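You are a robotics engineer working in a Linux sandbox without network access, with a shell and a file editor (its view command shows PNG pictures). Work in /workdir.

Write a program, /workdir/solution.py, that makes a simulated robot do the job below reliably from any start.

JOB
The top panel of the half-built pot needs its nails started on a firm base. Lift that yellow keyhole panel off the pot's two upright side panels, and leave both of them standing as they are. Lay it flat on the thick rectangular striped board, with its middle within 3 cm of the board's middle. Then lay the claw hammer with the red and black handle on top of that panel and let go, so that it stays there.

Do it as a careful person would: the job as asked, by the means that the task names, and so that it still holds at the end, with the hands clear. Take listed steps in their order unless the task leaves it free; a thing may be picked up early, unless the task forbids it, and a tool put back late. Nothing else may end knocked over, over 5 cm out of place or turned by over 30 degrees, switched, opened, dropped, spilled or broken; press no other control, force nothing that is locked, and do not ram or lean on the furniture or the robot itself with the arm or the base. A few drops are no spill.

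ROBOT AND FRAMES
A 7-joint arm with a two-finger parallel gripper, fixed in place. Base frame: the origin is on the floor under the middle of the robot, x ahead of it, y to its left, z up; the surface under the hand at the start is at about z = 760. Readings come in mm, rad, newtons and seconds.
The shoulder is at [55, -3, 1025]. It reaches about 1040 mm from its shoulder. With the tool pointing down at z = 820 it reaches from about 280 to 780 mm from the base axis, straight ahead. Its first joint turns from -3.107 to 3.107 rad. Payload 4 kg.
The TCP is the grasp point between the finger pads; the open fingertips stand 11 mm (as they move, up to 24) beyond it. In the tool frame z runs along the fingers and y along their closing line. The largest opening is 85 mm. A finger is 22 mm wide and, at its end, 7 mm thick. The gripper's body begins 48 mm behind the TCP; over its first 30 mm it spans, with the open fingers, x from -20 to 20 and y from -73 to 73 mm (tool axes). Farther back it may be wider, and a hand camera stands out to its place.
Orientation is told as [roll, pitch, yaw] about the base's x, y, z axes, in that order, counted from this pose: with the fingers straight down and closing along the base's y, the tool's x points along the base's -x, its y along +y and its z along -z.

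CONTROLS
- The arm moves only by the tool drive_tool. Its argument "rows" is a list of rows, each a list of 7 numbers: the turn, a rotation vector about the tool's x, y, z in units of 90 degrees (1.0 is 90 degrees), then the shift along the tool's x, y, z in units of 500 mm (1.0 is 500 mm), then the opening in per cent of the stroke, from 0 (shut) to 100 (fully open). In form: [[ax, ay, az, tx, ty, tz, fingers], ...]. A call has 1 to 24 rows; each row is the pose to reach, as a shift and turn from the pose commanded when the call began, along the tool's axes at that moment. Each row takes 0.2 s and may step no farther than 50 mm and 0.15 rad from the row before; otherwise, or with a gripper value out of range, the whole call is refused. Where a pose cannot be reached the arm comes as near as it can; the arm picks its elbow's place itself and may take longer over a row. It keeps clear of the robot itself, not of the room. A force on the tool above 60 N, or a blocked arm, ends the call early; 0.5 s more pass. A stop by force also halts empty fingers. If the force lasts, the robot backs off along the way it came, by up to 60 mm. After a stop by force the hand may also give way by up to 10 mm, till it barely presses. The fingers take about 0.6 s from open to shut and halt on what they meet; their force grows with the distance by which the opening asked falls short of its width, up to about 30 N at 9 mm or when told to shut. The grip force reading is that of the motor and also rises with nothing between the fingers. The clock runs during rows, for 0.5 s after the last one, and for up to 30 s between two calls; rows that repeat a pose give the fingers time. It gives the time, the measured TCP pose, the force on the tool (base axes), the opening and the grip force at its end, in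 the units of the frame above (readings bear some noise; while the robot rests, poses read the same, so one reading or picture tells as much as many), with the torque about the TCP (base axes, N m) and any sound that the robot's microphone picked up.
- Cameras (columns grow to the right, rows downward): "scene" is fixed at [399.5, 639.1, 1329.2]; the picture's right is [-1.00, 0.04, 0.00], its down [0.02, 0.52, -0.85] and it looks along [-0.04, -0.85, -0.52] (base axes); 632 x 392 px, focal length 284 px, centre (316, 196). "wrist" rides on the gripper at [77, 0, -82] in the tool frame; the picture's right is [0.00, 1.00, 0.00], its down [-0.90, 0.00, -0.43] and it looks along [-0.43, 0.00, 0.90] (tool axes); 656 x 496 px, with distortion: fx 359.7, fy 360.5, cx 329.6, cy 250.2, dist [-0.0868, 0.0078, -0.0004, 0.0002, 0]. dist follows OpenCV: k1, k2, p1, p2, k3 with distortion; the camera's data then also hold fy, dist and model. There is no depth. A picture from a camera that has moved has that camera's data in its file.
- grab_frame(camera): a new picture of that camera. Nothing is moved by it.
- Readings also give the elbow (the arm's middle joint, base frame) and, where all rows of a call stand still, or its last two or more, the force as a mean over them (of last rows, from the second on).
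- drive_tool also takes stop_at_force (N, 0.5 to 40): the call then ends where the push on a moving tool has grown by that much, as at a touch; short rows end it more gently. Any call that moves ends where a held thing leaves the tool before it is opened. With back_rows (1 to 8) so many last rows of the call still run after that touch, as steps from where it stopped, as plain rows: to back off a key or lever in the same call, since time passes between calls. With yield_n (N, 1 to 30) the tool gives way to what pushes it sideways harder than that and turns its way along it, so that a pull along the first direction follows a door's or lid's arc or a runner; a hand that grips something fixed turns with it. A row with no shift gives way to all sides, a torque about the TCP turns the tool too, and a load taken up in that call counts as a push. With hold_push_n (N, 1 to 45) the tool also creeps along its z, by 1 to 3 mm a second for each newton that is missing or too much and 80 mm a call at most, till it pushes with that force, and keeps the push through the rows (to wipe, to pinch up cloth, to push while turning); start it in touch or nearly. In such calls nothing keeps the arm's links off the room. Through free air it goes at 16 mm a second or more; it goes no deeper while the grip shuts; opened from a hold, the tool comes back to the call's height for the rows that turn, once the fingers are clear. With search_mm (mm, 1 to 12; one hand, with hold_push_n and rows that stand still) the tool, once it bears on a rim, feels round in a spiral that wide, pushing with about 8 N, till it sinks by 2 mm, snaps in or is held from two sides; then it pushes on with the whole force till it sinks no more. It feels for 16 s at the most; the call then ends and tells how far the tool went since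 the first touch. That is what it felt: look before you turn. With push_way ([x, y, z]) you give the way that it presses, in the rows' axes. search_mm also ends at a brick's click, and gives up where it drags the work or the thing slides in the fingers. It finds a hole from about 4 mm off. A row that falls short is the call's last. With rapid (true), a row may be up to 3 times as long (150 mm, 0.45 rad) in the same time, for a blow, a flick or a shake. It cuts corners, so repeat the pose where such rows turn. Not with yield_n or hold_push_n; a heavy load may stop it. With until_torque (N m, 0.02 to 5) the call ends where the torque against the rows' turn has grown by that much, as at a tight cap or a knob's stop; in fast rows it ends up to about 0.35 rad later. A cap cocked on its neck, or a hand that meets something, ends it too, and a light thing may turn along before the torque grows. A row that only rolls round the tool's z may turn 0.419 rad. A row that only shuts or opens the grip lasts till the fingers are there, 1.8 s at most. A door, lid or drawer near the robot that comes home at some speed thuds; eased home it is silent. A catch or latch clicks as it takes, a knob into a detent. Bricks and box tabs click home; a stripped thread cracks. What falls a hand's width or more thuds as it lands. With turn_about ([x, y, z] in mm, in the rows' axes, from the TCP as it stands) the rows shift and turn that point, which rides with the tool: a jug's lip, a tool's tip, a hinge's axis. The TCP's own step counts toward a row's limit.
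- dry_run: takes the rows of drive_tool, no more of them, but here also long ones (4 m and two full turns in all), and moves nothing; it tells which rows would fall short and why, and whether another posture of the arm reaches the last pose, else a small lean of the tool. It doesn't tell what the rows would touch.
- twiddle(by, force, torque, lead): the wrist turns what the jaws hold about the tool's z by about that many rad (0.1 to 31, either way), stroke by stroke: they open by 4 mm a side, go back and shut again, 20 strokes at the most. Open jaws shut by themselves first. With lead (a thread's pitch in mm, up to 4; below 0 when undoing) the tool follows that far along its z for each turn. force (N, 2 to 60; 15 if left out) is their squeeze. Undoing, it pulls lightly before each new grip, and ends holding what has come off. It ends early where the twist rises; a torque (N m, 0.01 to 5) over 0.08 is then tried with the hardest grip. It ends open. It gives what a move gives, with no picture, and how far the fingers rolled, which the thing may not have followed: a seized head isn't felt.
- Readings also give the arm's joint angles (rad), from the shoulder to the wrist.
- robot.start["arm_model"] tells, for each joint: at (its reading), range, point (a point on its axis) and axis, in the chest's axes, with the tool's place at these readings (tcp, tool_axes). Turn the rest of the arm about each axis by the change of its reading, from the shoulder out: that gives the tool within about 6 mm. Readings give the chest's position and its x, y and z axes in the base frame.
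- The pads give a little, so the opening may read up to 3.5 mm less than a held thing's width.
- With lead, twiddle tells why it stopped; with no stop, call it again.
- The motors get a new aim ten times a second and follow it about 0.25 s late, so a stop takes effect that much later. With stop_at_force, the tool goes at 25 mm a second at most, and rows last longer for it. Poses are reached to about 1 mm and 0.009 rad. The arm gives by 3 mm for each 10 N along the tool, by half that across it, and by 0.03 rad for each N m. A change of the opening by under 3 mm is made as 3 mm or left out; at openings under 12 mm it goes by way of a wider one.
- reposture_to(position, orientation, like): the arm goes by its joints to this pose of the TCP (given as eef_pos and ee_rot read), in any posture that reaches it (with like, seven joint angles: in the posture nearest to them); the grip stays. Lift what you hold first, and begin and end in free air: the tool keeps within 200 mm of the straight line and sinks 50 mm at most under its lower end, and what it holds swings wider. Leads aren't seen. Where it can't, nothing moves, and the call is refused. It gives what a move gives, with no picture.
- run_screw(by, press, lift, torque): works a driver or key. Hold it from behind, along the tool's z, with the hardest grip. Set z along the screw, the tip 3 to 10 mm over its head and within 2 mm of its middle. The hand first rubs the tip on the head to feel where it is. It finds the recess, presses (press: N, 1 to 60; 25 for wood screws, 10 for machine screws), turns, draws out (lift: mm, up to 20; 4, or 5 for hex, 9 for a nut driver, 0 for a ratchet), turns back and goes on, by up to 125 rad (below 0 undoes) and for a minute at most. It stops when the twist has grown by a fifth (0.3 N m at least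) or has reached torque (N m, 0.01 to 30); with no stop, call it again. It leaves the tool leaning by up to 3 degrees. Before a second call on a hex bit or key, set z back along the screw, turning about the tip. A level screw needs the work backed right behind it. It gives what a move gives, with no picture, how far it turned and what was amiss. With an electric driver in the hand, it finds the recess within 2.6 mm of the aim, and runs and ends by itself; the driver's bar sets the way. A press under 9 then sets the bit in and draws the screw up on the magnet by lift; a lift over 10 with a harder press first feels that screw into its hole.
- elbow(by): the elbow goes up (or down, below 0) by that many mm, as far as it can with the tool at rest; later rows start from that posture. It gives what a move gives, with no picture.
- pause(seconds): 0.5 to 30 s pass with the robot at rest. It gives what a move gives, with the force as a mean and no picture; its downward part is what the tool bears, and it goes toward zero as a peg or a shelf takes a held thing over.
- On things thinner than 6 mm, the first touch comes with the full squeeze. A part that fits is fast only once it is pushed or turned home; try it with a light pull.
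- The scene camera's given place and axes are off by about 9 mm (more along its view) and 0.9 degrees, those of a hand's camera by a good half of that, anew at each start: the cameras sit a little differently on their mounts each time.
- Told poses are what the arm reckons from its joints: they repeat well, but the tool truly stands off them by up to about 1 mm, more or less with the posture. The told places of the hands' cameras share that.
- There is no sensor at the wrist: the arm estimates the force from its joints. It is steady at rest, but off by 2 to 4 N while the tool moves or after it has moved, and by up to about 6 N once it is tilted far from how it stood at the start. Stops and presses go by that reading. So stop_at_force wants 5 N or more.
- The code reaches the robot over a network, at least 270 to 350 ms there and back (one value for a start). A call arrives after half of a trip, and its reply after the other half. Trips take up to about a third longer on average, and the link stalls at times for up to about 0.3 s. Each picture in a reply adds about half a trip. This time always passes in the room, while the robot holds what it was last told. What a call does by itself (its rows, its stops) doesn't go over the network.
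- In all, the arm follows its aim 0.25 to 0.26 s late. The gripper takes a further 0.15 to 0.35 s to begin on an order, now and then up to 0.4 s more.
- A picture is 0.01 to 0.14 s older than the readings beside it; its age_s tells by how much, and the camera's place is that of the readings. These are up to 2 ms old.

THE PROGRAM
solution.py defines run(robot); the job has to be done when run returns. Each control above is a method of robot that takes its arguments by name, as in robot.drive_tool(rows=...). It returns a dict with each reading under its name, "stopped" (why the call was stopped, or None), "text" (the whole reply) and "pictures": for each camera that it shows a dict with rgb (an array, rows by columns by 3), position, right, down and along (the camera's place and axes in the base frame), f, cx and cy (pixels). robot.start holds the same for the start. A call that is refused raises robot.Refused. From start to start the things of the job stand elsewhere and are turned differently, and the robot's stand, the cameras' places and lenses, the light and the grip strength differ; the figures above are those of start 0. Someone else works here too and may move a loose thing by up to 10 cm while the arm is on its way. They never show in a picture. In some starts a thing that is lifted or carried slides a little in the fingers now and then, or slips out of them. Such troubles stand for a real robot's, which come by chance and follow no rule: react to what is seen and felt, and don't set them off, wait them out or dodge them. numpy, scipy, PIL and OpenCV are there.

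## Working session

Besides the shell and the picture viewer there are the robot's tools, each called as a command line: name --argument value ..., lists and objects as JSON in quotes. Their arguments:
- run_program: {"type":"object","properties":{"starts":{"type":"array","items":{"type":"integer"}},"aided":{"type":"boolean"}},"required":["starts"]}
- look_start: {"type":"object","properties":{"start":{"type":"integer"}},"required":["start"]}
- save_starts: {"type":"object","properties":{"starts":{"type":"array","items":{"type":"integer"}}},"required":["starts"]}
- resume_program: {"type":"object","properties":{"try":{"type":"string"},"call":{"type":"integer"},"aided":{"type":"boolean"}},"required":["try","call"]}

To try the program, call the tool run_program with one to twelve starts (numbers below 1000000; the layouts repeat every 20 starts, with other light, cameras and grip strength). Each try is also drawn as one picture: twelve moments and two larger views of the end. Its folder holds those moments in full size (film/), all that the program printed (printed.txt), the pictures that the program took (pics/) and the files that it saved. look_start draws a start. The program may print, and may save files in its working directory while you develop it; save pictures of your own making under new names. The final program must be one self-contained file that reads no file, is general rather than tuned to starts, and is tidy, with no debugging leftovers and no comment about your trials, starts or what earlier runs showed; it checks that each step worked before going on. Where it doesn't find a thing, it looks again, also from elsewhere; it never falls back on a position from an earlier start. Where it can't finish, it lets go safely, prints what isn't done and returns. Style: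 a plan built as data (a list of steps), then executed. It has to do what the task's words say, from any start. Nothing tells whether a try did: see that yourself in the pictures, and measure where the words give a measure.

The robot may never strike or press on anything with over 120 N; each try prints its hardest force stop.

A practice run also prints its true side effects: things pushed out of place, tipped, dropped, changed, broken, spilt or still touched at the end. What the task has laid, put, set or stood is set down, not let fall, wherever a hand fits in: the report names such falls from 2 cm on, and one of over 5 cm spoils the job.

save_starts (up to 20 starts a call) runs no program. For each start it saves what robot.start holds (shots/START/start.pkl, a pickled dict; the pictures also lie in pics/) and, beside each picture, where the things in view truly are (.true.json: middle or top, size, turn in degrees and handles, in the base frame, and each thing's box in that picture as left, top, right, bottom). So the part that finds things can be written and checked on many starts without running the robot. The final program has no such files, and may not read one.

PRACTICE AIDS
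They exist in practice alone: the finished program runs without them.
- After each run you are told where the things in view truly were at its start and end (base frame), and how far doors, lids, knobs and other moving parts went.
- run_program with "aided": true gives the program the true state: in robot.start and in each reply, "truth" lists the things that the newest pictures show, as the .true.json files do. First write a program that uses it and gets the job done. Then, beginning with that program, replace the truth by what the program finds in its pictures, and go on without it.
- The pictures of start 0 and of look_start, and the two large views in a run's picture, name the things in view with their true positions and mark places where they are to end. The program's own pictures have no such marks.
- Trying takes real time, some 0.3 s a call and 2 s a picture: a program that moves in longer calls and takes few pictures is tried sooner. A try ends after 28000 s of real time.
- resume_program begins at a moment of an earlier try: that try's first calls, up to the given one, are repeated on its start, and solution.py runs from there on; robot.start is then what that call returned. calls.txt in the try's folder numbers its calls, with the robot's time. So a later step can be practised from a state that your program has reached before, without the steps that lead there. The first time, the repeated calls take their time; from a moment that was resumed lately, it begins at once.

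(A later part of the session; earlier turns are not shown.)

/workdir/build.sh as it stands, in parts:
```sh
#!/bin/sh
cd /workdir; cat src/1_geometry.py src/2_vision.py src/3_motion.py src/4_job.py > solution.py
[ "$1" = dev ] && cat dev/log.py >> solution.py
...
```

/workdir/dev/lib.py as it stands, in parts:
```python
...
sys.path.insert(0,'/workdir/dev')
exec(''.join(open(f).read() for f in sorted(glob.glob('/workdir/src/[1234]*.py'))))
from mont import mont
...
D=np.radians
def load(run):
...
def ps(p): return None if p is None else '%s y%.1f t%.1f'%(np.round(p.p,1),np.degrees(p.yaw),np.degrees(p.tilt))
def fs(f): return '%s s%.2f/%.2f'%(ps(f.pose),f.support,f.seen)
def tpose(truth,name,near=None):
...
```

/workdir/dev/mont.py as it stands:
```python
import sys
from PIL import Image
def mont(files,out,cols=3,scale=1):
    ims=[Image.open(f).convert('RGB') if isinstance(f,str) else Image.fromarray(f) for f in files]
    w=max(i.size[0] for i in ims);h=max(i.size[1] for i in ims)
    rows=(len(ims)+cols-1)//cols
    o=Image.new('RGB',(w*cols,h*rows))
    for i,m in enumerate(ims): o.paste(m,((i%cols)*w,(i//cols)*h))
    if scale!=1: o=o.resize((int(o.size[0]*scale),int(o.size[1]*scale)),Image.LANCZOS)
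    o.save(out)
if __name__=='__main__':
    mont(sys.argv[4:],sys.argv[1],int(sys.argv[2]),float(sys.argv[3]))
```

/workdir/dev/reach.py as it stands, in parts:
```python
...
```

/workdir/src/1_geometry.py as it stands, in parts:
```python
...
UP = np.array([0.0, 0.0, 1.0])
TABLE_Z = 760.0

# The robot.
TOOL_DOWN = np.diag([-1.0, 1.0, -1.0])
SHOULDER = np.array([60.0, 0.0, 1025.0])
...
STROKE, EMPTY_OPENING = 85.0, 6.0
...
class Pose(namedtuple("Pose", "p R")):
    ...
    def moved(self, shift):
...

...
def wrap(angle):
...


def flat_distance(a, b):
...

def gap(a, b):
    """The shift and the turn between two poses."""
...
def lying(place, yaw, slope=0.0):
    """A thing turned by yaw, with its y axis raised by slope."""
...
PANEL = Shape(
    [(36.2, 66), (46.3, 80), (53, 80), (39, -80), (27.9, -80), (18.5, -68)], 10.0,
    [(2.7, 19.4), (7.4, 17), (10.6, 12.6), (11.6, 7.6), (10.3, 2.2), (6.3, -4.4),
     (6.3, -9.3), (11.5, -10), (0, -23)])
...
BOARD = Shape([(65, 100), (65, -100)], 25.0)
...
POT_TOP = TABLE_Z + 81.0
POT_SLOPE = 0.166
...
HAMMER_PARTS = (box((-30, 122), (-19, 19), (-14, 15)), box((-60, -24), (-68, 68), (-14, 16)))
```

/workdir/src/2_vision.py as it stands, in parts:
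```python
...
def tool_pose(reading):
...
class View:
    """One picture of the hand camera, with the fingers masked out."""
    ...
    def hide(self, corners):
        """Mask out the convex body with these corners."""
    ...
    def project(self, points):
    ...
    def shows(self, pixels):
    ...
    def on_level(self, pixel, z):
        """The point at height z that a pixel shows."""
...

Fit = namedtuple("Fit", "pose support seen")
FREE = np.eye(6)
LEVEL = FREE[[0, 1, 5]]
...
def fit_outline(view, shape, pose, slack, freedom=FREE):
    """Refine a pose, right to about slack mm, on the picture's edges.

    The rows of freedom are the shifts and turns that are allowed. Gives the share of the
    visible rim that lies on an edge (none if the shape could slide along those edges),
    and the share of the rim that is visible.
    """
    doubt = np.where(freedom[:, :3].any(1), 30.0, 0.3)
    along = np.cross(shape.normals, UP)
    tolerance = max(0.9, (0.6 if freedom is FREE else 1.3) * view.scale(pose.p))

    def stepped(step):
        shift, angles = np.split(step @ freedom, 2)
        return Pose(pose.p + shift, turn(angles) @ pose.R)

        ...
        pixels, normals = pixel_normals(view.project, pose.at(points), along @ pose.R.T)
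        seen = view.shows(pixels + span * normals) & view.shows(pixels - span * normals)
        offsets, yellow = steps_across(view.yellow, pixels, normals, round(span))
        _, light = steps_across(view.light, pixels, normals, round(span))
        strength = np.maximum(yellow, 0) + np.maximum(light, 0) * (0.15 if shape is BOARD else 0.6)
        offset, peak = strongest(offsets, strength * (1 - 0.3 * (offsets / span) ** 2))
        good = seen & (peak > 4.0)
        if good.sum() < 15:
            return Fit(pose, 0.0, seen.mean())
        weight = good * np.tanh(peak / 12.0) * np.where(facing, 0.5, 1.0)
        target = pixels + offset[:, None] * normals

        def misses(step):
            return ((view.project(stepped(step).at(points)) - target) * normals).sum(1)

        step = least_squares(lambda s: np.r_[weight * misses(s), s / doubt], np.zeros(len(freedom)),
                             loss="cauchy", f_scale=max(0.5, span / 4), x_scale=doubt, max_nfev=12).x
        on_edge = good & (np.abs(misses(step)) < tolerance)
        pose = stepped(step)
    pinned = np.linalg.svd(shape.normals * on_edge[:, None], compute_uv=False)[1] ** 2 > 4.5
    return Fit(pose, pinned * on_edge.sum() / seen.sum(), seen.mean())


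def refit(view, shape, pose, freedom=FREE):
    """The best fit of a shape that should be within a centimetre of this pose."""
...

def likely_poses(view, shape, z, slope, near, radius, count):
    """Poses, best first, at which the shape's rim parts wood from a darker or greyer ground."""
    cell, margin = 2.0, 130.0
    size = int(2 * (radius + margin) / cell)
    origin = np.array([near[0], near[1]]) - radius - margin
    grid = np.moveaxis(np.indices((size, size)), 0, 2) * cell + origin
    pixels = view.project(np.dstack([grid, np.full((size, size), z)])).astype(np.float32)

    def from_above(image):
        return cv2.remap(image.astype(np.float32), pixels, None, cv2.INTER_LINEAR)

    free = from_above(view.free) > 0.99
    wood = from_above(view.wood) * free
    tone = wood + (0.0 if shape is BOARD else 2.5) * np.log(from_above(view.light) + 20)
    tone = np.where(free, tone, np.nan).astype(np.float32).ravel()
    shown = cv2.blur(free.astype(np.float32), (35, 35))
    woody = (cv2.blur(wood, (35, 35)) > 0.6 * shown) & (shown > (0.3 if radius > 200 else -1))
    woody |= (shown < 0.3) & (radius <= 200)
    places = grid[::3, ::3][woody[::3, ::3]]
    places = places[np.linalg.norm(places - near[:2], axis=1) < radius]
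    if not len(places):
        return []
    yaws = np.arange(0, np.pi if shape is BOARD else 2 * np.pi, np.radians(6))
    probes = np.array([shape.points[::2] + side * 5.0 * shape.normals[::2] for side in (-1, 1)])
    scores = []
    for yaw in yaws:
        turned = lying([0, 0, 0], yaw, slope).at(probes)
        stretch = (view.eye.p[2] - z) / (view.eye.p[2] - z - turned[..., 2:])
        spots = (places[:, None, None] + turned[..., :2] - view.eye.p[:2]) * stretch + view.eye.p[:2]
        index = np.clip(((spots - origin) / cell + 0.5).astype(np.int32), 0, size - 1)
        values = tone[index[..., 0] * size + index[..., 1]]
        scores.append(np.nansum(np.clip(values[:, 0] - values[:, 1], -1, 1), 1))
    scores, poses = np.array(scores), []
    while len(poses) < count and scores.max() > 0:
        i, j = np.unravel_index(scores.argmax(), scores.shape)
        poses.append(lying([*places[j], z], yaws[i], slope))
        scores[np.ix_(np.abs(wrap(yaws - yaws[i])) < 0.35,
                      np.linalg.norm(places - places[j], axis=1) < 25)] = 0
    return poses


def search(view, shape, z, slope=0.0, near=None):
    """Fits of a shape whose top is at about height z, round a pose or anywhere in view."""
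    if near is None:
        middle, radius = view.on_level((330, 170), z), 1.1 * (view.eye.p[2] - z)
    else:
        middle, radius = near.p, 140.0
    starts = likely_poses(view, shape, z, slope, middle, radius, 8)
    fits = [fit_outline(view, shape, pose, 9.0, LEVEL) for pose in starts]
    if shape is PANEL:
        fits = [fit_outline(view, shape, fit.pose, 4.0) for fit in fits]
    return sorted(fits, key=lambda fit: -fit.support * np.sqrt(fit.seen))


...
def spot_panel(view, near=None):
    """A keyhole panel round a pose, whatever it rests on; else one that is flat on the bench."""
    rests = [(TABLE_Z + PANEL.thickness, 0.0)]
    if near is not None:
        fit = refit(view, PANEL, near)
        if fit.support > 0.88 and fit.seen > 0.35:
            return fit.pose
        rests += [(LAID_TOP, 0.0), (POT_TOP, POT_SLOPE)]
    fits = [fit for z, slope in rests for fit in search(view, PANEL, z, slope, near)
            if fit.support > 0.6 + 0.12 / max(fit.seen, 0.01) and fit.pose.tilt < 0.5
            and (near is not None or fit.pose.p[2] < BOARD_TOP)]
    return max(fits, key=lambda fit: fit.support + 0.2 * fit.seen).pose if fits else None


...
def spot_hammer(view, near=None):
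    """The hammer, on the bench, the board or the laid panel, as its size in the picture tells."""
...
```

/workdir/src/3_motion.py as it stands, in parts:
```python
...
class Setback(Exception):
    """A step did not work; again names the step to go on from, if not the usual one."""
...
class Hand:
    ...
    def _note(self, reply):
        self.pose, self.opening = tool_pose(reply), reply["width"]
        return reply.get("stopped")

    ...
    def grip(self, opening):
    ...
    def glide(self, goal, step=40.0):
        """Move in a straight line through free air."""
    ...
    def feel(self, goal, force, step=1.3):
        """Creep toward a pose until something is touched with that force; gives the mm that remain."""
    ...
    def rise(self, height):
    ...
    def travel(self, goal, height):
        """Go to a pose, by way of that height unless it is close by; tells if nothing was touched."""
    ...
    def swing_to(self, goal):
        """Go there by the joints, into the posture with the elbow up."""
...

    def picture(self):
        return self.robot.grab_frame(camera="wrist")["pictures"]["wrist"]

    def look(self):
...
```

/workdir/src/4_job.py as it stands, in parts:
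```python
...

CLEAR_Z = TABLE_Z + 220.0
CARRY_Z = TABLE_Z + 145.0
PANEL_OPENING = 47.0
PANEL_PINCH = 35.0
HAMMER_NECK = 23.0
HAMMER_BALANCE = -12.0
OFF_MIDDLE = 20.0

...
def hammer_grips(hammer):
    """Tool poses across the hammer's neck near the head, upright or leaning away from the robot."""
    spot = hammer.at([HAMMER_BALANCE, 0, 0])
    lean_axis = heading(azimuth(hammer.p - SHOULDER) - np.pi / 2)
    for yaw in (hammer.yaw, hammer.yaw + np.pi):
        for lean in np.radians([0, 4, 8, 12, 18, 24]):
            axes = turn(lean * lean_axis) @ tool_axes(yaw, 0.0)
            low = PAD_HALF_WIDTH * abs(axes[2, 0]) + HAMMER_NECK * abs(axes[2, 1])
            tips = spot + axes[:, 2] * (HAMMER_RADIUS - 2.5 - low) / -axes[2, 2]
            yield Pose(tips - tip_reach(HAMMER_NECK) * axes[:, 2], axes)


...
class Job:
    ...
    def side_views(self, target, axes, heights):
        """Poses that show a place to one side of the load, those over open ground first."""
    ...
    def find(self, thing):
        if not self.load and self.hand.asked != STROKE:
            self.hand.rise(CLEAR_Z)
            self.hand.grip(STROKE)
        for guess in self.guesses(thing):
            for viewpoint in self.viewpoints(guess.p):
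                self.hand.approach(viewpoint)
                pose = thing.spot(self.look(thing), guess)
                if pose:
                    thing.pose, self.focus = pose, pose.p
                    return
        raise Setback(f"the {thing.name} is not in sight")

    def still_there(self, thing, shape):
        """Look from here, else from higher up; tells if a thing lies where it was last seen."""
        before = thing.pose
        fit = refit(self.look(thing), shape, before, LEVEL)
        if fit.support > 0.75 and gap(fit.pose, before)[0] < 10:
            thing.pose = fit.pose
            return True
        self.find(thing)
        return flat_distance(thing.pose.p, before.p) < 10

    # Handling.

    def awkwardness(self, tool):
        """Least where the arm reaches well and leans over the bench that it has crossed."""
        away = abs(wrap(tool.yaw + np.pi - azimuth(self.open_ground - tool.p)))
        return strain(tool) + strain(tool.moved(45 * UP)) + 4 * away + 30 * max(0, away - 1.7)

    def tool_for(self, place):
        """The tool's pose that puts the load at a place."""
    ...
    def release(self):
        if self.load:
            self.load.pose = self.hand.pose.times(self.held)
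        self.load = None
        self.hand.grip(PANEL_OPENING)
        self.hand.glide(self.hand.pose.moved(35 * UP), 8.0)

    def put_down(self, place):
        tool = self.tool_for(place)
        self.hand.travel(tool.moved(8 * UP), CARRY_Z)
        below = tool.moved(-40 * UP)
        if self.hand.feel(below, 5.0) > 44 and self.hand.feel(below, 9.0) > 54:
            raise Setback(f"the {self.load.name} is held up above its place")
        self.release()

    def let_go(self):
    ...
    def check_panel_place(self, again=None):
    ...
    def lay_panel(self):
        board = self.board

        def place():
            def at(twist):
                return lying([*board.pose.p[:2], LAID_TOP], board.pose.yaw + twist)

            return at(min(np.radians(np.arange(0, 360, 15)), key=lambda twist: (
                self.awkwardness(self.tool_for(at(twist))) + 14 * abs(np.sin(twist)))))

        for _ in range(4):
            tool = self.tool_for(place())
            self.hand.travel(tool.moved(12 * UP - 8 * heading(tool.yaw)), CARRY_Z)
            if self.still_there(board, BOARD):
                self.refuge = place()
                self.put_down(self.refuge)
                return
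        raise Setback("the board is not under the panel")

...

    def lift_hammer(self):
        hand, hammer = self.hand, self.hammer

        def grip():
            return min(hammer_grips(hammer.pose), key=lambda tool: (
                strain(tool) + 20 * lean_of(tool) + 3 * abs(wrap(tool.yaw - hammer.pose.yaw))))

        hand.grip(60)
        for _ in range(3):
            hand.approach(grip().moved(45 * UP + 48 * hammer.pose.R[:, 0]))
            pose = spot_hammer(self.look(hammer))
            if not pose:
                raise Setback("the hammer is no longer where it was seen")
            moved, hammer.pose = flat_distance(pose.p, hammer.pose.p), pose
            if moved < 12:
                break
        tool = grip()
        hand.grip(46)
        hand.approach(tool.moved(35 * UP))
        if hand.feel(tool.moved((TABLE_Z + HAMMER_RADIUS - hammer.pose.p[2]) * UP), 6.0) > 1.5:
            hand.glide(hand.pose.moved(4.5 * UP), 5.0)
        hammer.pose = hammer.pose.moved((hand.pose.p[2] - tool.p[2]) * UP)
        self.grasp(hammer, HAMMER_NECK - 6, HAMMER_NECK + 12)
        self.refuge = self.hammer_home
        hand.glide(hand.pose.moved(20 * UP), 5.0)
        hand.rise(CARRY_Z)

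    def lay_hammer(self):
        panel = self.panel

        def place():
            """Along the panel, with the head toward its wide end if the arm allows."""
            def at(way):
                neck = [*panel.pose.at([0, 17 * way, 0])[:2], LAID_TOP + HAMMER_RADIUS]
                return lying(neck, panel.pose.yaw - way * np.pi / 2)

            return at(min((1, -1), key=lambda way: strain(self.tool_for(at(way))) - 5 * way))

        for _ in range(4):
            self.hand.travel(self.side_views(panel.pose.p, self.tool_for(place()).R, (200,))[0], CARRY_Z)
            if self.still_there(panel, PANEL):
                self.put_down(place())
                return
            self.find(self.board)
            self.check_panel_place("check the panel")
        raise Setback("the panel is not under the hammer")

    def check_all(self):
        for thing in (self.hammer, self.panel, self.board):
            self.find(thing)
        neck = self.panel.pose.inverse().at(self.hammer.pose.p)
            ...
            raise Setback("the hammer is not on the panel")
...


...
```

```bash
cd /workdir && cat > dev/t_q.py <<'EOF'
import re,glob,sys,numpy as np
for run in sys.argv[1:]:
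  for d in sorted(glob.glob(f'/workdir/runs/{run}*'),key=lambda d:int(d.split('start')[-1])):
    L=open(d+'/log.txt').read().split('\n'); o=[]; Q=[]
    for l in L:
        m=re.search(r' q (\[[^]]*\])',l)
        if m: Q.append(eval(m[1]))
        if l.startswith('STEP') and Q and len(o)<9 and l[5:9] in('lift','lay ','chec'): o.append('%.1f,%.1f,%.1f'%tuple(Q[-1][:3]))
    Q=np.array(Q); print(d.split('/')[-1][4:],' | '.join(o[:6]),'  max|q|',np.abs(Q).max(0),'minq2',Q[:,1].min())
EOF
python dev/t_q.py 008 009; python - <<'EOF'
import pickle
st=pickle.load(open('/workdir/shots/0/start.pkl','rb'))
print([j['range'] for j in st['arm_model']['joints']] if 'joints' in st['arm_model'] else st['arm_model'])
EOF
grep -n ' q ' runs/009_start9/log.txt | sed -n '1,75p' | sed 's/F \[.* w/w/; s/stopped.*//; s/, /,/g' | awk '{$1="";print}' | cut -c1-110 | awk 'NR%3==0'
```

```text
start0 -0.7,-0.0,-1.0 | -0.3,1.1,-0.4 | 0.2,0.4,-0.2 | -0.8,0.4,-0.6 | -0.4,0.8,-0.1 | -0.1,0.6,-0.7   max|q| [1.6 1.2 1.  2.4 1.9 1.6 2.3] minq2 -0.1
start2 -0.4,0.1,-0.6 | -0.2,1.1,-0.2 | -0.7,0.5,-0.7 | -0.9,0.4,-0.8 | -0.5,0.8,-0.3 | -0.6,0.6,-0.9   max|q| [1.7 1.2 1.9 2.3 0.8 1.6 2. ] minq2 0.1
start3 -0.3,0.2,-0.5 | -0.1,1.1,-0.0 | -0.8,1.1,-1.1 | -0.6,0.5,-0.6 | -0.3,0.9,-0.1 | -0.4,0.8,-0.9   max|q| [0.8 1.2 1.3 1.8 0.7 1.5 2. ] minq2 0.1
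start4 0.1,0.2,-0.3 | 0.2,1.1,0.1 | 0.1,0.6,-0.1 | -0.3,0.4,-0.4 | 0.0,0.8,0.1 | 0.1,0.8,-0.5   max|q| [0.3 1.2 0.7 2.1 0.5 1.5 2.1] minq2 0.1
start5 -0.4,0.1,-0.7 | -0.3,1.1,-0.3 | -0.2,0.4,-0.3 | -1.0,0.5,-0.9 | -0.5,0.8,-0.4 | -0.4,0.7,-1.0   max|q| [2.  1.2 1.5 2.4 0.8 1.6 2. ] minq2 -0.0
start13 0.7,0.5,-0.1 | 0.7,1.2,0.5 | 0.2,0.9,-0.5 | -0.3,0.6,-1.1 | 0.0,1.0,-1.0 | 0.5,1.2,-1.0   max|q| [1.  1.3 1.2 1.8 1.3 1.8 1.5] minq2 0.1
start6 -0.7,0.3,-0.6 | -0.3,1.2,-0.3 | -0.8,0.7,-0.5 | -0.8,0.6,-0.7 | -0.5,1.0,-0.3 | -0.6,0.8,-0.7   max|q| [1.5 1.2 1.  2.1 0.6 1.6 1.9] minq2 0.1
start7 -0.3,0.2,-0.5 | -0.3,1.1,-0.1 | 0.8,0.7,0.8 | -0.3,0.5,0.3 | -0.3,1.1,0.6 | 0.2,0.6,0.2   max|q| [0.9 1.2 0.9 2.4 0.6 1.8 1.6] minq2 0.1
start8 -0.2,0.1,0.2 | -0.3,1.1,0.3 | -1.3,0.8,-0.8 | -0.7,0.5,-0.2 | -0.5,1.0,0.1 | -0.7,0.6,-0.5   max|q| [1.4 1.1 0.9 2.  0.5 1.7 1.5] minq2 -0.2
start9 -0.5,-0.1,-0.5 | -0.1,1.1,-0.2 | -0.7,0.6,-0.6 | -0.9,0.6,-1.0 | -0.4,0.9,-0.4 | -0.7,0.7,-1.0   max|q| [3.1 1.2 2.4 2.4 1.3 1.9 2.1] minq2 -1.2
start10 -0.6,0.1,-0.4 | -0.3,1.1,-0.0 | -1.4,1.0,-1.1 | -0.9,0.7,-0.7 | -0.6,1.2,-0.4 | -0.8,0.7,-0.5   max|q| [1.5 1.3 1.4 2.  0.7 2.1 1.7] minq2 0.1
start11 -0.3,0.2,-0.6 | -0.3,1.2,-0.1 | -0.2,0.5,-0.3 | -0.7,0.4,-0.4 | -0.4,0.9,0.0 | -0.7,0.4,-0.3   max|q| [0.9 1.2 0.6 2.1 0.5 1.8 1.7] minq2 0.1
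start14 -0.7,0.1,-0.7 | -0.4,1.1,-0.3 | -1.0,0.6,-0.7 | -1.0,0.6,-0.8 | -0.7,1.0,-0.4 | -0.8,0.7,-1.0   max|q| [1.7 1.2 1.8 2.4 0.8 1.8 1.8] minq2 0.1
start15 -0.6,0.1,-0.7 | -0.3,1.1,-0.3 | -0.6,1.2,-1.1 | -0.8,0.4,-0.6 | -0.4,0.8,-0.1 | -0.7,0.4,-0.5   max|q| [1.6 1.2 1.9 1.9 0.9 2.1 1.9] minq2 0.0
start16 -0.3,0.3,-0.7 | -0.1,1.1,-0.2 | -0.5,1.3,-1.3 | -0.6,0.5,-0.6 | -0.2,0.9,-0.1 | -0.3,1.0,-1.0   max|q| [1.5 1.4 1.6 1.7 0.9 1.6 2.1] minq2 -0.0
start17 -0.5,0.2,-0.5 | -0.3,1.1,-0.1 | 0.1,0.6,0.3 | -0.8,0.6,-0.5 | -0.5,1.1,-0.1 | -0.4,0.7,-0.5   max|q| [1.  1.2 0.9 2.3 0.5 1.8 1.7] minq2 0.1
start18 -0.0,0.1,-0.1 | -0.1,1.1,0.2 | -0.6,1.1,-0.9 | -0.5,0.5,-0.3 | -0.3,0.9,0.1 | -0.4,0.8,-0.8   max|q| [1.1 1.2 1.  1.9 0.7 1.6 1.8] minq2 -0.0
start19 -0.6,0.4,-0.4 | -0.6,1.1,0.1 | 0.3,0.8,0.7 | -1.0,0.4,-0.2 | -0.7,0.9,0.3 | -0.4,0.9,-0.1   max|q| [1.  1.2 0.7 1.9 0.7 2.1 2. ] minq2 0.1
{'at': [-1.01718, 0.06632, 0.00209, 1.59052, -0.0007, 1.48562, -2.1218], 'range': [[-3.05433, 3.05433], [-2.19911, 2.19911], [-3.05433, 3.05433], [0.03491, 2.53073], [-3.05433, 3.05433], [-2.04204, 2.04204], [-3.05433, 3.05433]], 'point': [[60.0, 0.0, -128.4], [55.4, -2.8, 0.0], [57.3, -18.0, 209.9], [70.1, -26.6, 419.8], [184.4, -200.1, 401.9], [239.8, -289.9, 392.8], [239.9, -289.6, 225.4]], 'axis': [[0.0, 0.0, 1.0], [0.8506, 0.5258, 0.0], [-0.0349, 0.0564, -0.9978], [0.8517, 0.524, -0.0001], [-0.5221, 0.8486, 0.0859], [0.8517, 0.524, 0.0005], [0.0001, -0.001, 1.0]], 'slides': [False, False, False, False, False, False, False], 'tcp': [239.9, -289.5, 83.3], 'tool_axes': [[-1.0, -0.0005, 0.0001], [-0.0005, 1.0, 0.001], [-0.0001, 0.001, -1.0]]}
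 #3 drive n2 t11 [490.3,-56.9,1159.7] [0. 0.3 3.01] w 85.2 q [-0.4,0.1,-0.3,1.5,0.0,1.3,-0.0]
 #9 drive n16 t24 [411.8,2.6,1021.7] [ 0.01 0.3 -3.12] w 85.2 q [-0.5,-0.1,-0.5,2.0,-0.0,0.8,0.1]
 #13 drive n9 t33 10.0 [849.6,-154.5,938.9] [0.01 0.46 2.33] w 47.2 q [-0.1,1.2,-0.2,0.3,0.5,1.3,-0.8]
 #18 drive n13 t43 5.0 [840.4,-144.5,855.0] [-0.02 0.46 2.31] w 47.2 q [-0.1,1.1,-0.1,0.7,0.5,1.0,-0.9]
 #21 drive n3 t48 [839.3,-145.0,904.9] [-0.01 0.46 2.31] w 36.0 q [-0.1,1.1,-0.2,0.6,0.5,1.1,-0.9]
 #24 drive n18 t59 10.0 [486.9,-17.4,819.8] [ 0.01 0.62 -2.7 ] w 36.0 q [-0.6,0.6,-0.4,2.4,0.6,-0.3,0.1]
 #28 drive n3 t65 [493.5,-12.8,810.4] [-0.01 0.61 -2.71] w 46.8 q [-0.6,0.6,-0.4,2.4,0.6,-0.3,0.2]
 #31 drive n3 t73 [493.2,-13.6,980.1] [-0.01 0.61 -2.71] w 84.8 q [-1.4,0.5,-1.5,2.1,0.6,0.4,0.1]
 #36 drive n10 t81 [589.2,-159.6,1010.4] [0. 0.3 2.86] w 84.8 q [-0.9,0.6,-1.0,1.5,0.6,1.0,-0.5]
 #40 drive n7 t91 [646.3,-199.8,979.7] [-0. 0. 1.] w 60.0 q [-0.5,0.9,-0.4,0.8,0.3,1.5,-2.0]
 #44 drive n3 t101 [645.2,-201.0,832.2] [0. 0. 0.99] w 46.0 q [-0.5,1.0,-0.4,1.1,0.4,1.2,-2.0]
 #47 drive n3 t111 6.0 [673.3,-159.2,786.6] [0. 0. 0.96] w 46.0 q [-0.4,1.1,-0.4,1.0,0.4,1.1,-2.1]
 #50 drive n7 t117 [673.1,-158.8,904.8] [0. 0. 0.96] w 22.8 q [-0.4,0.9,-0.4,0.9,0.3,1.4,-2.1]
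 #54 drive n8 t130 [460.2,3.8,905.4] [ 0. 0. -2.78] w 22.8 q [-0.7,0.7,-1.1,1.9,0.7,1.1,-0.3]
 #57 drive n3 t139 [460.9,3.5,820.2] [ 0. 0. -2.78] w 47.2 q [-0.6,0.8,-1.0,2.0,0.9,0.9,-0.5]
 #60 drive n3 t145 [460.7,3.2,980.4] [ 0. 0. -2.78] w 85.2 q [-0.8,0.6,-1.2,1.7,0.6,1.3,-0.2]
 #65 drive n12 t155 [431.6,-47.2,1131.6] [ 0. 0.3 -2.41] w 85.2 q [-1.4,0.6,-1.8,1.6,0.4,1.4,0.4]
 #71 drive n3 t164 [435.0,-2.7,1053.9] [-0. 0.16 -3.13] w 60.0 q [-1.1,0.3,-1.3,1.8,0.3,1.2,-0.3]
 #75 drive n3 t174 [508.8,16.9,867.2] [ 0.01 -0. -2.77] w 46.0 q [-0.6,0.8,-1.0,1.7,0.7,1.0,-0.3]
 #78 drive n24 t186 6.0 [463.3,3.2,816.3] [-0. 0. -2.78] was asked; the commanded po
 #81 drive n7 t191 [463.7,3.0,840.0] [-0. 0. -2.78] w 23.2 q [-0.6,0.7,-1.0,1.9,0.8,0.9,-0.4]
 #84 drive n2 t197 10.0 [532.6,-85.7,894.8] [-0. 0. -2.79] w 23.2 q [-0.8,0.8,-1.0,1.6,0.7,1.2,-0.1]
 #89 drive n3 t205 [538.5,-142.2,1021.5] [-0. 0. -2.79] w 23.2 q [-0.9,0.7,-1.1,1.3,0.6,1.5,0.2]
 #94 drive n16 t215 10.0 [459.9,5.0,863.2] [-0.01 0.01 -2.78] was asked; the commanded po
 #97 drive n3 t220 [459.9,5.1,905.8] [-0. 0.01 -2.78] w 22.8 q [-0.7,0.6,-1.1,1.9,0.6,1.0,-0.3]
```

```bash
cd /workdir && python dev/sum.py 006 2>/dev/null | cut -c1-400; python dev/sum.py 009 | grep -o '^009_start[0-9]*\|[a-z ]*#[0-9]*: sc moved[^;]*' | tr '\n' ' '; ls runs/006_start0 runs/004_start0; grep -n 'pic\|STEP' runs/006_start1/log.txt | sed 's/ dr\[8[0-9][0-9][^]]*\] y[-0-9.]* t[0-9]*//g; s/ pl\[[^]]*\] y[-0-9.]* t[0-9]*//g' | cut -c1-120 | head -30
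```

```text
006_start0 1 pics; measure the camera KeyError('yaw')
006_start1 14 pics; lay the panel on the board: refit s0.79/0.55; lay the panel on the board Setback('the arm fell short of its aim')
006_start12 6 pics; find the board KeyError('yaw')
006_start13 6 pics; find the board KeyError('yaw')
009_start6 009_start7 009_start8 009_start9 009_start10 009_start11 009_start14 009_start15 009_start16 009_start17 009_start18 009_start19 runs/004_start0:
calls.txt
film
film.png
pics
printed.txt
solution.py
views.pkl

runs/006_start0:
calls.txt
film
film.png
log.txt
pics
pics.pkl
printed.txt
solution.py
1:STEP measure the camera
4:  #3 pic0 [('ole panel', [812.0, -227.0, 836.0], 38.0, 10), ('rap board', [510.0, -35.0, 772.0], 22.0, 0), ('aw hammer
6:  #5 pic1 [('ole panel', [812.0, -227.0, 836.0], 38.0, 10), ('rap board', [510.0, -35.0, 772.0], 22.0, 0), ('aw hammer
8:STEP find the panel
14:  #7 pic2 [('ole panel', [812.0, -227.0, 836.0], 38.0, 10), ('rap board', [510.0, -35.0, 772.0], 22.0, 0), ('aw hamme
19:  #10 pic3 [('ole panel', [812.0, -227.0, 836.0], 38.0, 10), ('rap board', [510.0, -35.0, 772.0], 22.0, 0), ('aw hamm
25:  #14 pic4 [('ole panel', [812.0, -227.0, 836.0], 38.0, 10), ('rap board', [510.0, -35.0, 772.0], 22.0, 0), ('aw hamm
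31:  #18 pic5 [('ole panel', [812.0, -227.0, 836.0], 38.0, 10), ('rap board', [510.0, -35.0, 772.0], 22.0, 0), ('aw hamm
35:  #20 pic6 [('ole panel', [812.0, -227.0, 836.0], 38.0, 10), ('rap board', [510.0, -35.0, 772.0], 22.0, 0), ('aw hamm
38:STEP find the board
42:  #22 pic7 [('ole panel', [812.0, -227.0, 836.0], 38.0, 10), ('rap board', [510.0, -35.0, 772.0], 22.0, 0), ('aw hamm
45:STEP lift the panel
49:  #26 pic8 [('ole panel', [812.0, -227.0, 836.0], 38.0, 10), ('rap board', [510.0, -35.0, 772.0], 22.0, 0), ('aw hamm
52:  #28 pic9 [('ole panel', [812.0, -227.0, 836.0], 38.0, 10), ('rap board', [510.0, -35.0, 772.0], 22.0, 0), ('aw hamm
59:STEP lay the panel on the board
63:  #37 pic10 [('ole panel', [518.0, -46.0, 879.0], -158.0, 0), ('rap board', [510.0, -35.0, 772.0], 22.0, 0), ('aw ham
66:  #39 pic11 [('ole panel', [519.0, -46.0, 801.0], -159.0, 1), ('rap board', [510.0, -35.0, 772.0], 22.0, 0), ('aw ham
72:  #43 pic12 [('ole panel', [376.0, -197.0, 971.0], -158.0, 1), ('rap board', [510.0, -35.0, 772.0], 22.0, 0), ('aw ha
78:  #46 pic13 [('ole panel', [516.0, -46.0, 880.0], -158.0, 0), ('rap board', [510.0, -35.0, 772.0], 22.0, 0), ('aw ham
```

```bash
cd /workdir && for r in 002 003 004; do echo == $r; head -c 1500 runs/${r}_start0/printed.txt | cut -c1-220 | head -24; done; tail -40 runs/004_start0/solution.py | cut -c1-200
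```

```text
== 002
-12 65 380 1 [ 647. -142. 1068.] [0.   0.68 2.93] [-0.73  0.36 -0.65  1.66  0.45  0.54 -0.33]
t: 5.5
eef_pos: [647.5, -141.5, 1068.3]
ee_rot: [-0.002, 0.682, 2.934]
ft_force: [0.0, -0.2, 2.7]
moment: [-0.05, -0.06, 0.03]
width: 85.1
grasp_force: 0.0
joint angles: [-0.874, 0.419, -0.885, 1.656, 0.668, 0.593, -0.504]
elbow: [160.9, -133.1, 1411.0]
chest position: [-0.1, 0.0, 1024.9]
chest axes: [[1.0, 0.0, 0.0], [0.0, 1.0, 0.0], [0.0, 0.0, 1.0]]
-12 85 230 1 [ 747. -163.  962.] [0.   0.33 2.93] [-0.54  0.9  -0.78  0.98  0.69  1.14 -0.32]
t: 8.8
eef_pos: [747.5, -162.6, 962.4]
ee_rot: [0.003, 0.328, 2.934]
ft_force: [-1.6, -1.8, 0.6]
moment: [0.15, -0.43, 0.25]
width: 85.1
grasp_force: 0.0
joint angles: [-0.342, 0.806, -0.246, 0.984, 0.211, 1.042, -0.087]
elbow: [343.1, -107.0, 1316.9]
chest position: [-0.1, 0.0, 1024.9]
chest axes: [[1.0, 0.0, 0.0], [0.0, 1.0, 0.0], [0.0, 0.0, 1.0]]
== 003
jump [468. 134. 892.] err [ 0.4 -0.3 -0.2] [0.339, 0.463, 0.03, 1.798, -0.012, 0.883, -0.372] None
line [468.  134.  803.5] err [-0.5  0.8 -0.2] [ 0.005 -0.     0.   ] F [0.3, -1.7, 1.0] M [0.16, -0.06, 0.11] w 85.1 0.0 None []
t: 8.1
eef_pos: [467.5, 134.8, 803.3]
ee_rot: [-0.005, 0.0, 3.072]
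ft_force: [0.3, -1.7, 1.0]
mean force: [0.17, -1.52, 0.85]
moment: [0.16, -0.06, 0.11]
width: 85.1
grasp_force: 0.0
joint angles: [0.328, 0.618, 0.021, 1.897, -0.028, 0.625, -0.358]
elbow: [292.9, 72.8, 1368.0]
joints allow a turn about the tool's z of: [3.665, -4.538]
chest position: [-0.1, 0.0, 1024.9]
chest axes: [[1.0, 0.0, 0.0], [0.0, 1.0, 0.0], [0.0, 0.0, 1.0]]
line [468.  134.  787.5] err [0.1 0.1 8.1] [-0.002  0.     0.   ] F [0.0, -1.2, 3.3] M [0.06, -0.06, 0.14] w 85.1 0.8 stopped in row 12: the force on the tool changed by as much as was asked; the commanded pose now lies 
ext 85 10.600000000000023 10.539081077550897
t: 12.1
eef_pos: [468.1, 134.1, 795.6]
ee_rot: [0.002, 0.0, 3.072]
ft_force: [0.0, -1.2, 3.3]
moment: [0.06, -0.06, 0.14]
width: 85.1
grasp_force: 0.8
== 004
line [ 792.6 -195.1  855.3] err [-0.2 -0.4 -0.5] [-0.     0.    -0.007] F [-0.6, -0.4, 0.7] M [0.02, -0.17, 0.2] w 45.5 0.0 None []
45 [('drilled keyhole panel', [812.0, -177.0, 836.0], 38.0, 10), ('claw hammer', [593.0, -238.0, 773.0], -123.0, 3), ('plain panel', [841.0, -146.0, 798.0], 123.0, 90), ('plain panel', [776.0, -197.0, 798.0], 133.0, 90)]
line [ 792.6 -195.1  855.3] err [ 0.4  0.2 -0.1] [-0.     0.     0.001] F [0.0, 0.7, 1.6] M [-0.07, -0.03, 0.14] w 35.6 29.5 None []
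shut [('drilled keyhole panel', [814.0, -176.0, 837.0], 38.0, 10), ('claw hammer', [593.0, -238.0, 773.0], -123.0, 3), ('plain panel', [841.0, -146.0, 798.0], 123.0, 90), ('plain panel', [776.0, -196.0, 798.0], 150.0, 92
line [ 793.7 -196.4  865.1] err [ 0.  -0.2  0.9] [-0.     0.     0.001] F [1.2, -1.2, -0.9] M [0.16, 0.12, 0.07] w 35.6 29.8 None []
up10 [('drilled keyhole panel', [815.0, -177.0, 848.0], 38.0, 10), ('claw hammer', [593.0, -238.0, 773.0], -123.0, 3), ('plain panel', [841.0, -146.0, 798.0], 123.0, 90), ('plain panel', [776.0, -197.0, 798.0], 129.0, 90
line [ 802.2 -207.4  943.9] err [-0.2  0.1 -0.7] [-0.     0.     0.001] F [-0.6, -1.6, -0.7] M [0.1, -0.23, 0.08] w 35.6 29.4 None []
up80 [('drilled keyhole panel', [823.0, -188.0, 925.0], 38.0, 10), ('claw hammer', [593.0, -238.0, 773.0], -123.0, 3), ('plain panel', [841.0, -146.0, 798.0], 123.0, 90), ('plain panel', [776.0, -197.0, 798.0], 133.0, 90
line [380.8  77.5 929.4] err [-0.3  0.1 -1.3] [-0.001 -0.002  0.001] F [0.2, -
        s.robot=robot; s.take(robot.start); s.grip=100*s.r['width']/85.1; s.grip=min(s.grip,100)
    def take(s,r):
        s.r=r; s.p=np.array(r['eef_pos']); s.R=rot_of(r['ee_rot']); s.q=np.array(r['joint angles']); return r
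    def line(s,p,R=None,w=None,step=40,turn=.12,hold=0,**kw):
        R=s.R if R is None else R
        if w is not None: s.grip=float(np.clip(w/.85,0,100))
        d=s.R.T@(np.asarray(p)-s.p); rv=Rot.from_matrix(s.R.T@R).as_rotvec()
        n=int(min(24-hold,max(1,np.ceil(np.linalg.norm(d)/step),np.ceil(np.linalg.norm(rv)/turn))))
        rows=[[*(rv*k/(np.pi/2)),*(d*k/500),s.grip] for k in list(np.arange(1,n+1)/n)+[1]*hold]
        r=s.take(s.robot.drive_tool(rows=[[float(v) for v in r] for r in rows],**kw))
        print('line',np.round(p,1),'err',(s.p-p).round(1),np.round(Rot.from_matrix(s.R@R.T).as_rotvec(),3),'F',r['ft_force'],'M',r['moment'],'w',r['width'],r['grasp_force'],r['stopped'],list(r.get('pi
        return r
    def jump(s,p,R,like=None):
        kw={} if like is None else {'like':[float(v) for v in like]}
        r=s.take(s.robot.reposture_to(position=[float(v) for v in p],orientation=rpy_of(R).tolist(),**kw))
        print('jump',np.round(p,1),'err',(s.p-p).round(1),r['joint angles'],r['stopped'])
        return r
def run(robot):
    c=np.array([812.,-177,836]); b=np.array([407.,81,785])
    D=np.radians; H=Hand(robot); out=[]
    def snap(tag):
        r=robot.grab_frame(camera='wrist'); out.append((tag,H.r['text'],r['pictures']['wrist'])); print(tag,[(t['name'],t['centre'],t['yaw'],t['tilt']) for t in r['truth'] if 'panel' in t['name'] or '
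    P=Rot.from_euler('xz',[D(10),D(38)]).as_matrix()
    tilt=D(40); e=np.array([np.sin(D(5)),-np.cos(D(5)),0]); z=P@(np.sin(tilt)*e+np.array([0,0,-np.cos(tilt)]))
    R=frame(z,P[:,2]); w=40
    def at(depth): return c+P@np.array([-25.85,-5,5-depth])-ext(w)*z+11*R[:,0]
    H.line(at(10),R,45,hold=2); snap('45')
    H.line(at(10),R,0,hold=3); snap('shut')
    H.line(at(0),R,step=3); snap('up10')
    H.line(at(-80),R,step=15); snap('up80')
    rel_R=R.T@P; rel_p=R.T@(c-at(10))
    P2=Rot.from_euler('z',D(175)).as_matrix()
    P2=Rot.from_euler('z',D(10)).as_matrix()
    R2=P2@rel_R.T; p2=b+[0,0,5]-R2@rel_p
    H.line(p2+[0,0,120],R2,step=25); snap('over')
    H.line(p2+[0,0,12],R2,step=15); snap('near')
    H.line(p2-[0,0,6],R2,step=1,stop_at_force=5); snap('down')
    H.line(H.p,R2,46,hold=2); snap('open')
    H.line(H.p+[0,0,60],R2,step=10); snap('off')
    pickle.dump(out,open('views.pkl','wb'))
```

```bash
cd /workdir && python - <<'EOF'
def rep(a,b):
    global s
    assert s.count(a)==1,(s.count(a),a)
    s=s.replace(a,b)
p='src/2_vision.py'; s=open(p).read()
rep('"pose support seen"','"pose support seen pinned"')
rep('''    The rows of freedom are the shifts and turns that are allowed. Gives the share of the
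    visible rim that lies on an edge (none if the shape could slide along those edges),
    and the share of the rim that is visible.
''','''    The rows of freedom are the shifts and turns that are allowed. Gives the share of the
    visible rim that lies on an edge, the share of the rim that is visible, and whether
    those edges hold the shape both along and across.
''')
rep('Fit(pose, 0.0, seen.mean())','Fit(pose, 0.0, seen.mean(), False)')
rep('Fit(pose, pinned * on_edge.sum() / seen.sum(), seen.mean())','Fit(pose, on_edge.sum() / seen.sum(), seen.mean(), pinned)')
rep('''    return sorted(fits, key=''','''    return sorted((fit for fit in fits if fit.pinned), key=''')
rep('''        if fit.support > 0.88 and fit.seen > 0.35:
''','''        if fit.support > 0.88 and fit.seen > 0.35 and (fit.pinned or gap(fit.pose, near)[0] < 12):
''')
rep('0.6 + 0.12 / max(fit.seen, 0.01)','0.68 + 0.12 / fit.seen')
open(p,'w').write(s)

p='src/3_motion.py'; s=open(p).read()
rep('''        self.pose, self.opening = tool_pose(reply), reply["width"]
''','''        self.pose, self.opening, self.joints = tool_pose(reply), reply["width"], reply["joint angles"]
''')
rep('''    def picture(self):''','''    def make_ready(self):
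        """Rise, open the fingers, and bring the elbow back up if it has drifted aside."""
        self.rise(CLEAR_Z)
        if self.asked != STROKE:
            self.grip(STROKE)
        if abs(self.joints[2]) > 0.7:
            self.rise(CLEAR_Z + 30)
            self.swing_to(self.pose)

    def picture(self):''')
open(p,'w').write(s)

p='src/4_job.py'; s=open(p).read()
rep('''CLEAR_Z = TABLE_Z + 220.0
CARRY_Z = TABLE_Z + 145.0
''','')
rep('''HAMMER_BALANCE = -12.0
''','''HAMMER_ENTRY, HAMMER_BALANCE = -14.0, -23.5
''')
rep('hammer.at([HAMMER_BALANCE, 0, 0])','hammer.at([HAMMER_ENTRY, 0, 0])')
rep('''        if not self.load and self.hand.asked != STROKE:
            self.hand.rise(CLEAR_Z)
            self.hand.grip(STROKE)
''','''        if not self.load:
            self.hand.make_ready()
''')
a=s.index('    def still_there(self'); b=s.index('    # Handling.')
s=s[:a]+'''    def board_is_there(self):
        """Look from here, else from higher up; tells if the board lies where it was last seen."""
        board, before = self.board, self.board.pose
        fit = refit(self.look(board), BOARD, before, LEVEL)
        if fit.support > 0.75 and fit.pinned and gap(fit.pose, before)[0] < 10:
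            board.pose = fit.pose
        else:
            self.find(board)
        return flat_distance(board.pose.p, before.p) < 10

'''+s[b:]
rep('if self.still_there(board, BOARD):','if self.board_is_there():')
rep('''        self.hand.grip(PANEL_OPENING)
        self.hand.glide(self.hand.pose.moved(35 * UP), 8.0)
''','''        self.hand.grip(min(self.hand.opening + 11, STROKE))
        self.hand.glide(self.hand.pose.moved(35 * UP), 8.0)
''')
rep('''        tool = self.tool_for(place)
        self.hand.travel(tool.moved(8 * UP), CARRY_Z)
        below = tool.moved(-40 * UP)
        if self.hand.feel(below, 5.0) > 44 and self.hand.feel(below, 9.0) > 54:
            raise Setback(f"the {self.load.name} is held up above its place")
        self.release()
''','''        """Lower the load until it rests; one that hangs askew touches early and is pressed level."""
        tool = self.tool_for(place)
        self.hand.travel(tool.moved(8 * UP), CARRY_Z)
        for force, slack in ((5.0, 4), (9.0, 6), (18.0, 15)):
            self.hand.feel(tool.moved(-40 * UP), force)
            if self.hand.pose.p[2] < tool.p[2] + slack:
                self.release()
                return
        raise Setback(f"the {self.load.name} is held up above its place")
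''')
rep('''        hand.grip(46)
''','''        hand.grip(42)
''')
rep('''        hammer.pose = hammer.pose.moved((hand.pose.p[2] - tool.p[2]) * UP)
''','''        hammer.pose = hammer.pose.moved((hand.pose.p[2] - tool.p[2]) * UP)
        hand.grip(HAMMER_NECK + 9)
        hand.feel(hand.pose.moved((HAMMER_BALANCE - HAMMER_ENTRY) * hammer.pose.R[:, 0]), 8.0)
''')
rep('''    def lift_hammer(self):
''','''    def lift_hammer(self):
        """The hammer balances right behind its head, so the pads are slid up to that."""
''')
a=s.index('''        for _ in range(4):
            self.hand.travel(self.side_views'''); b=s.index('    def check_all(self):')
s=s[:a]+'''        self.check_panel_place("check the panel")
        self.hand.travel(self.side_views(panel.pose.p, self.tool_for(place()).R, (200,))[0], CARRY_Z)
        panel.pose = spot_panel(self.look(panel), panel.pose) or panel.pose
        self.put_down(place())

'''+s[b:]
rep('[0, 17 * way, 0]','[0, 12 * way, 0]')
open(p,'w').write(s)
p='src/1_geometry.py'; s=open(p).read()
rep('''TABLE_Z = 760.0
''','''TABLE_Z = 760.0
CARRY_Z = TABLE_Z + 145.0
CLEAR_Z = TABLE_Z + 220.0
''')
open(p,'w').write(s)
EOF
./build.sh dev; cat > dev/t_final.py <<'EOF'
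# offline: final check views of run 009 with the true previous pose
exec(open('dev/lib.py').read())
for run in sys.argv[1:]:
    cam,P=load(run); n=0; o=[]
    for i,(step,w,pic,tr) in enumerate(P):
        if step=='check the panel' and n==0:
            v=View(pic,cam,w); b=tpose(tr,'scrap board'); last=spot_panel(v,lying([*b.p[:2],795],0)); n=1
        if step=='check the result' and n<4:
            n+=1; v=View(pic,cam,w); H=spot_hammer(v)
            if not H: o.append('noH'); continue
            for part in HAMMER_PARTS: v.hide(H.at(part))
            f=refit(v,PANEL,last); p=spot_panel(v,last)
            o.append('s%.2f/%.2f %d d%.0f -> %s'%(f.support,f.seen,f.pinned,gap(f.pose,last)[0],p and '%.0f'%gap(p,last)[0]))
    print(run,o)
EOF
python dev/t_final.py 009_start{6,7,8,9,14,16,17,18,19} 008_start{2,3}
```

```text
1107 solution.pyTraceback (most recent call last):
  File "/workdir/dev/t_final.py", line 12, in <module>
    f=refit(v,PANEL,last); p=spot_panel(v,last)
  File "<string>", line 413, in refit
  File "<string>", line 379, in fit_outline
AttributeError: 'NoneType' object has no attribute 'p'
```

```bash
cd /workdir && cat > dev/t_sp.py <<'EOF'
# search for the laid panel without a prior yaw
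exec(open('dev/lib.py').read())
for run in sys.argv[1:]:
    cam,P=load(run)
    for i,(step,w,pic,tr) in enumerate(P):
        if step=='check the panel':
            v=View(pic,cam,w); b=tpose(tr,'scrap board'); near=lying([*b.p[:2],795],0).moved([40,-30,0])
            t=time.time(); p=spot_panel(v,near); print(run,i,ps(p),'%.1fs'%(time.time()-t),'' if p else [fs(f) for f in search(v,PANEL,795,0,near)[:3]])
            break
EOF
python dev/t_sp.py 009_start{6,7,8,9,10,11,14,15,16,17,18,19} 008_start{0,2,3,4,5,13}
```

```text
009_start6 10 None 2.4s ['[ 623.2 -122.4  814.4] y-83.3 t14.4 s0.55/1.00', '[ 544.3 -107.2  792.7] y-1.5 t14.3 s0.46/1.00', '[ 652.2 -126.5  804.5] y-2.2 t17.9 s0.45/1.00']
009_start7 7 [566.5  45.6 793.3] y72.4 t1.3 2.2s 
009_start8 10 [ 505.8 -173.3  794.6] y115.6 t1.8 2.5s 
009_start9 7 [488.8  12.7 794.4] y110.7 t0.8 2.4s 
009_start10 7 [ 536.2 -118.6  794.5] y116.3 t1.3 1.9s 
009_start11 7 [542.3  83.8 792.5] y101.1 t1.1 1.9s 
009_start14 8 None 2.3s ['[411.8 -37.6 778.5] y179.4 t11.2 s0.50/1.00', '[415.3 -35.3 790.9] y-3.1 t11.2 s0.47/1.00', '[442.  -53.3 803.7] y84.9 t10.4 s0.46/1.00']
009_start15 10 [541.1  23.3 793.6] y-152.7 t0.5 2.0s 
009_start16 13 [598.8 107.5 795.4] y-162.8 t1.0 2.1s 
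009_start17 7 [581.1 -26.2 795.6] y80.6 t0.2 2.0s 
009_start18 13 [562.6  53.1 795. ] y-168.9 t0.3 2.0s 
009_start19 7 [ 650.4 -197.9  794.5] y36.6 t0.7 2.3s 
008_start0 14 [469.1 134.6 792.6] y85.9 t0.2 2.0s 
008_start2 7 [455.1  37.3 794.8] y114.2 t0.4 2.3s 
008_start3 7 [579.1  53.7 793.6] y162.8 t0.6 2.1s 
008_start4 7 [574.9 188.9 794.7] y110.9 t1.0 2.0s 
008_start5 13 [448.9 100.7 793.7] y104.7 t1.2 2.1s 
008_start13 10 [534.3 452.5 794.5] y153.0 t0.6 1.8s 
```

```bash
cd /workdir && cat > dev/t_rank.py <<'EOF'
src=''.join(open(f).read() for f in sorted(__import__('glob').glob('/workdir/src/[1234]*.py')))
exec(open('dev/lib.py').read())
import inspect,re
base=src[src.index('def likely_poses'):src.index('def search')]
def variant(clip,k,hue):
    s=base.replace('-1, 1), 1))',f'-{clip}, {clip}), 1))').replace('else 2.5)',f'else {k})')
    if hue: s=s.replace('    tone = np.where(free',f'    tone = tone + {hue}*wood*from_above(view.hue)\n    tone = np.where(free')
    g=dict(globals()); exec(s,g); return g['likely_poses']
V={k:variant(*k) for k in [(1,2.5,0),(0.5,2.5,0),(0.3,2.5,0),(0.15,2.5,0)]}
res={}
from multiprocessing import Pool
def one(run):
    cam,P=load(run); out=[]; seen=set()
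    for i,(step,w,pic,tr) in enumerate(P):
        if step in('check the panel','check the result') and step not in seen: kind=step; seen.add(step)
        elif step in('measure the camera','find the panel') and i<8: kind='pot'
        else: continue
        v=View(pic,cam,w)
        if kind=='pot':
            ts=[t for t in tr if t['name'].startswith('drilled') and t['centre'][2]>830]
            if not ts: continue
            T=tpose(ts,ts[0]['name']); 
            if v.shows(v.project(T.at(PANEL.points))).mean()<0.75: continue
            args=(POT_TOP,POT_SLOPE,v.on_level((330,170),POT_TOP),1.1*(v.eye.p[2]-POT_TOP),12)
        else:
            b=tpose(tr,'scrap board'); ts=[t for t in tr if t['name'].startswith('drilled') and t['centre'][2]==790]
            if not ts: continue
            T=tpose(ts,ts[0]['name']); args=(795,0,T.p+[40,-30,0],140,12)
            if kind=='check the result':
                H=spot_hammer(v)
                for part in HAMMER_PARTS: v.hide(H.at(part))
        r=[]
        for k,f in V.items():
            c=f(v,PANEL,*args); r.append(next((j for j,p in enumerate(c) if flat_distance(p.p,T.p)<14 and abs(wrap(p.yaw-T.yaw))<0.16),99))
        out.append((kind,run,i,r))
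    return out
runs=[d.split('/')[-1] for d in glob.glob('runs/00[89]_*')]
R=sum(Pool(4).map(one,runs),[])
for kind in('pot','check the panel','check the result'):
    print(kind); A=np.array([r[3] for r in R if r[0]==kind])
    for k,col in zip(V,A.T): print('  ',k,len(col),'ranks>0:',sorted(col[col>0].tolist()))
EOF
nproc; time python dev/t_rank.py
```

```text
2
pot
   (1, 2.5, 0) 33 ranks>0: [99]
   (0.5, 2.5, 0) 33 ranks>0: [99]
   (0.3, 2.5, 0) 33 ranks>0: [99]
   (0.15, 2.5, 0) 33 ranks>0: [99]
check the panel
   (1, 2.5, 0) 18 ranks>0: [99, 99]
   (0.5, 2.5, 0) 18 ranks>0: [99, 99]
   (0.3, 2.5, 0) 18 ranks>0: [99, 99]
   (0.15, 2.5, 0) 18 ranks>0: [99, 99]
check the result
   (1, 2.5, 0) 15 ranks>0: [1, 1, 1, 2, 3, 4, 6, 7, 8, 8, 99]
   (0.5, 2.5, 0) 15 ranks>0: [1, 1, 2, 3, 4, 4, 6]
   (0.3, 2.5, 0) 15 ranks>0: [1, 1, 1, 1, 4, 6, 7, 99]
   (0.15, 2.5, 0) 15 ranks>0: [1, 1, 1, 1, 1, 1, 1, 2, 2, 2, 6, 7]
real	0m37.599s
user	1m7.889s
sys	0m1.877s
```

```bash
cd /workdir && cat > dev/t_w.py <<'EOF'
exec(open('dev/lib.py').read())
ims=[]
for run,i in (('009_start6',10),('009_start14',8)):
    cam,P=load(run); v=View(P[i][2],cam,P[i][1]); print(cam.white)
    ims+= [P[i][2]['rgb'], np.dstack([v.wood*255]*3).astype(np.uint8), np.dstack([np.clip(v.yellow*3,0,255)]*3).astype(np.uint8)]
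mont(ims,'/tmp/m.png',3,0.66)
EOF
python dev/t_w.py
```

```text
[1.01009879 1.01643107 0.97347014]
[1.05882032 1.00983257 0.93134711]
```

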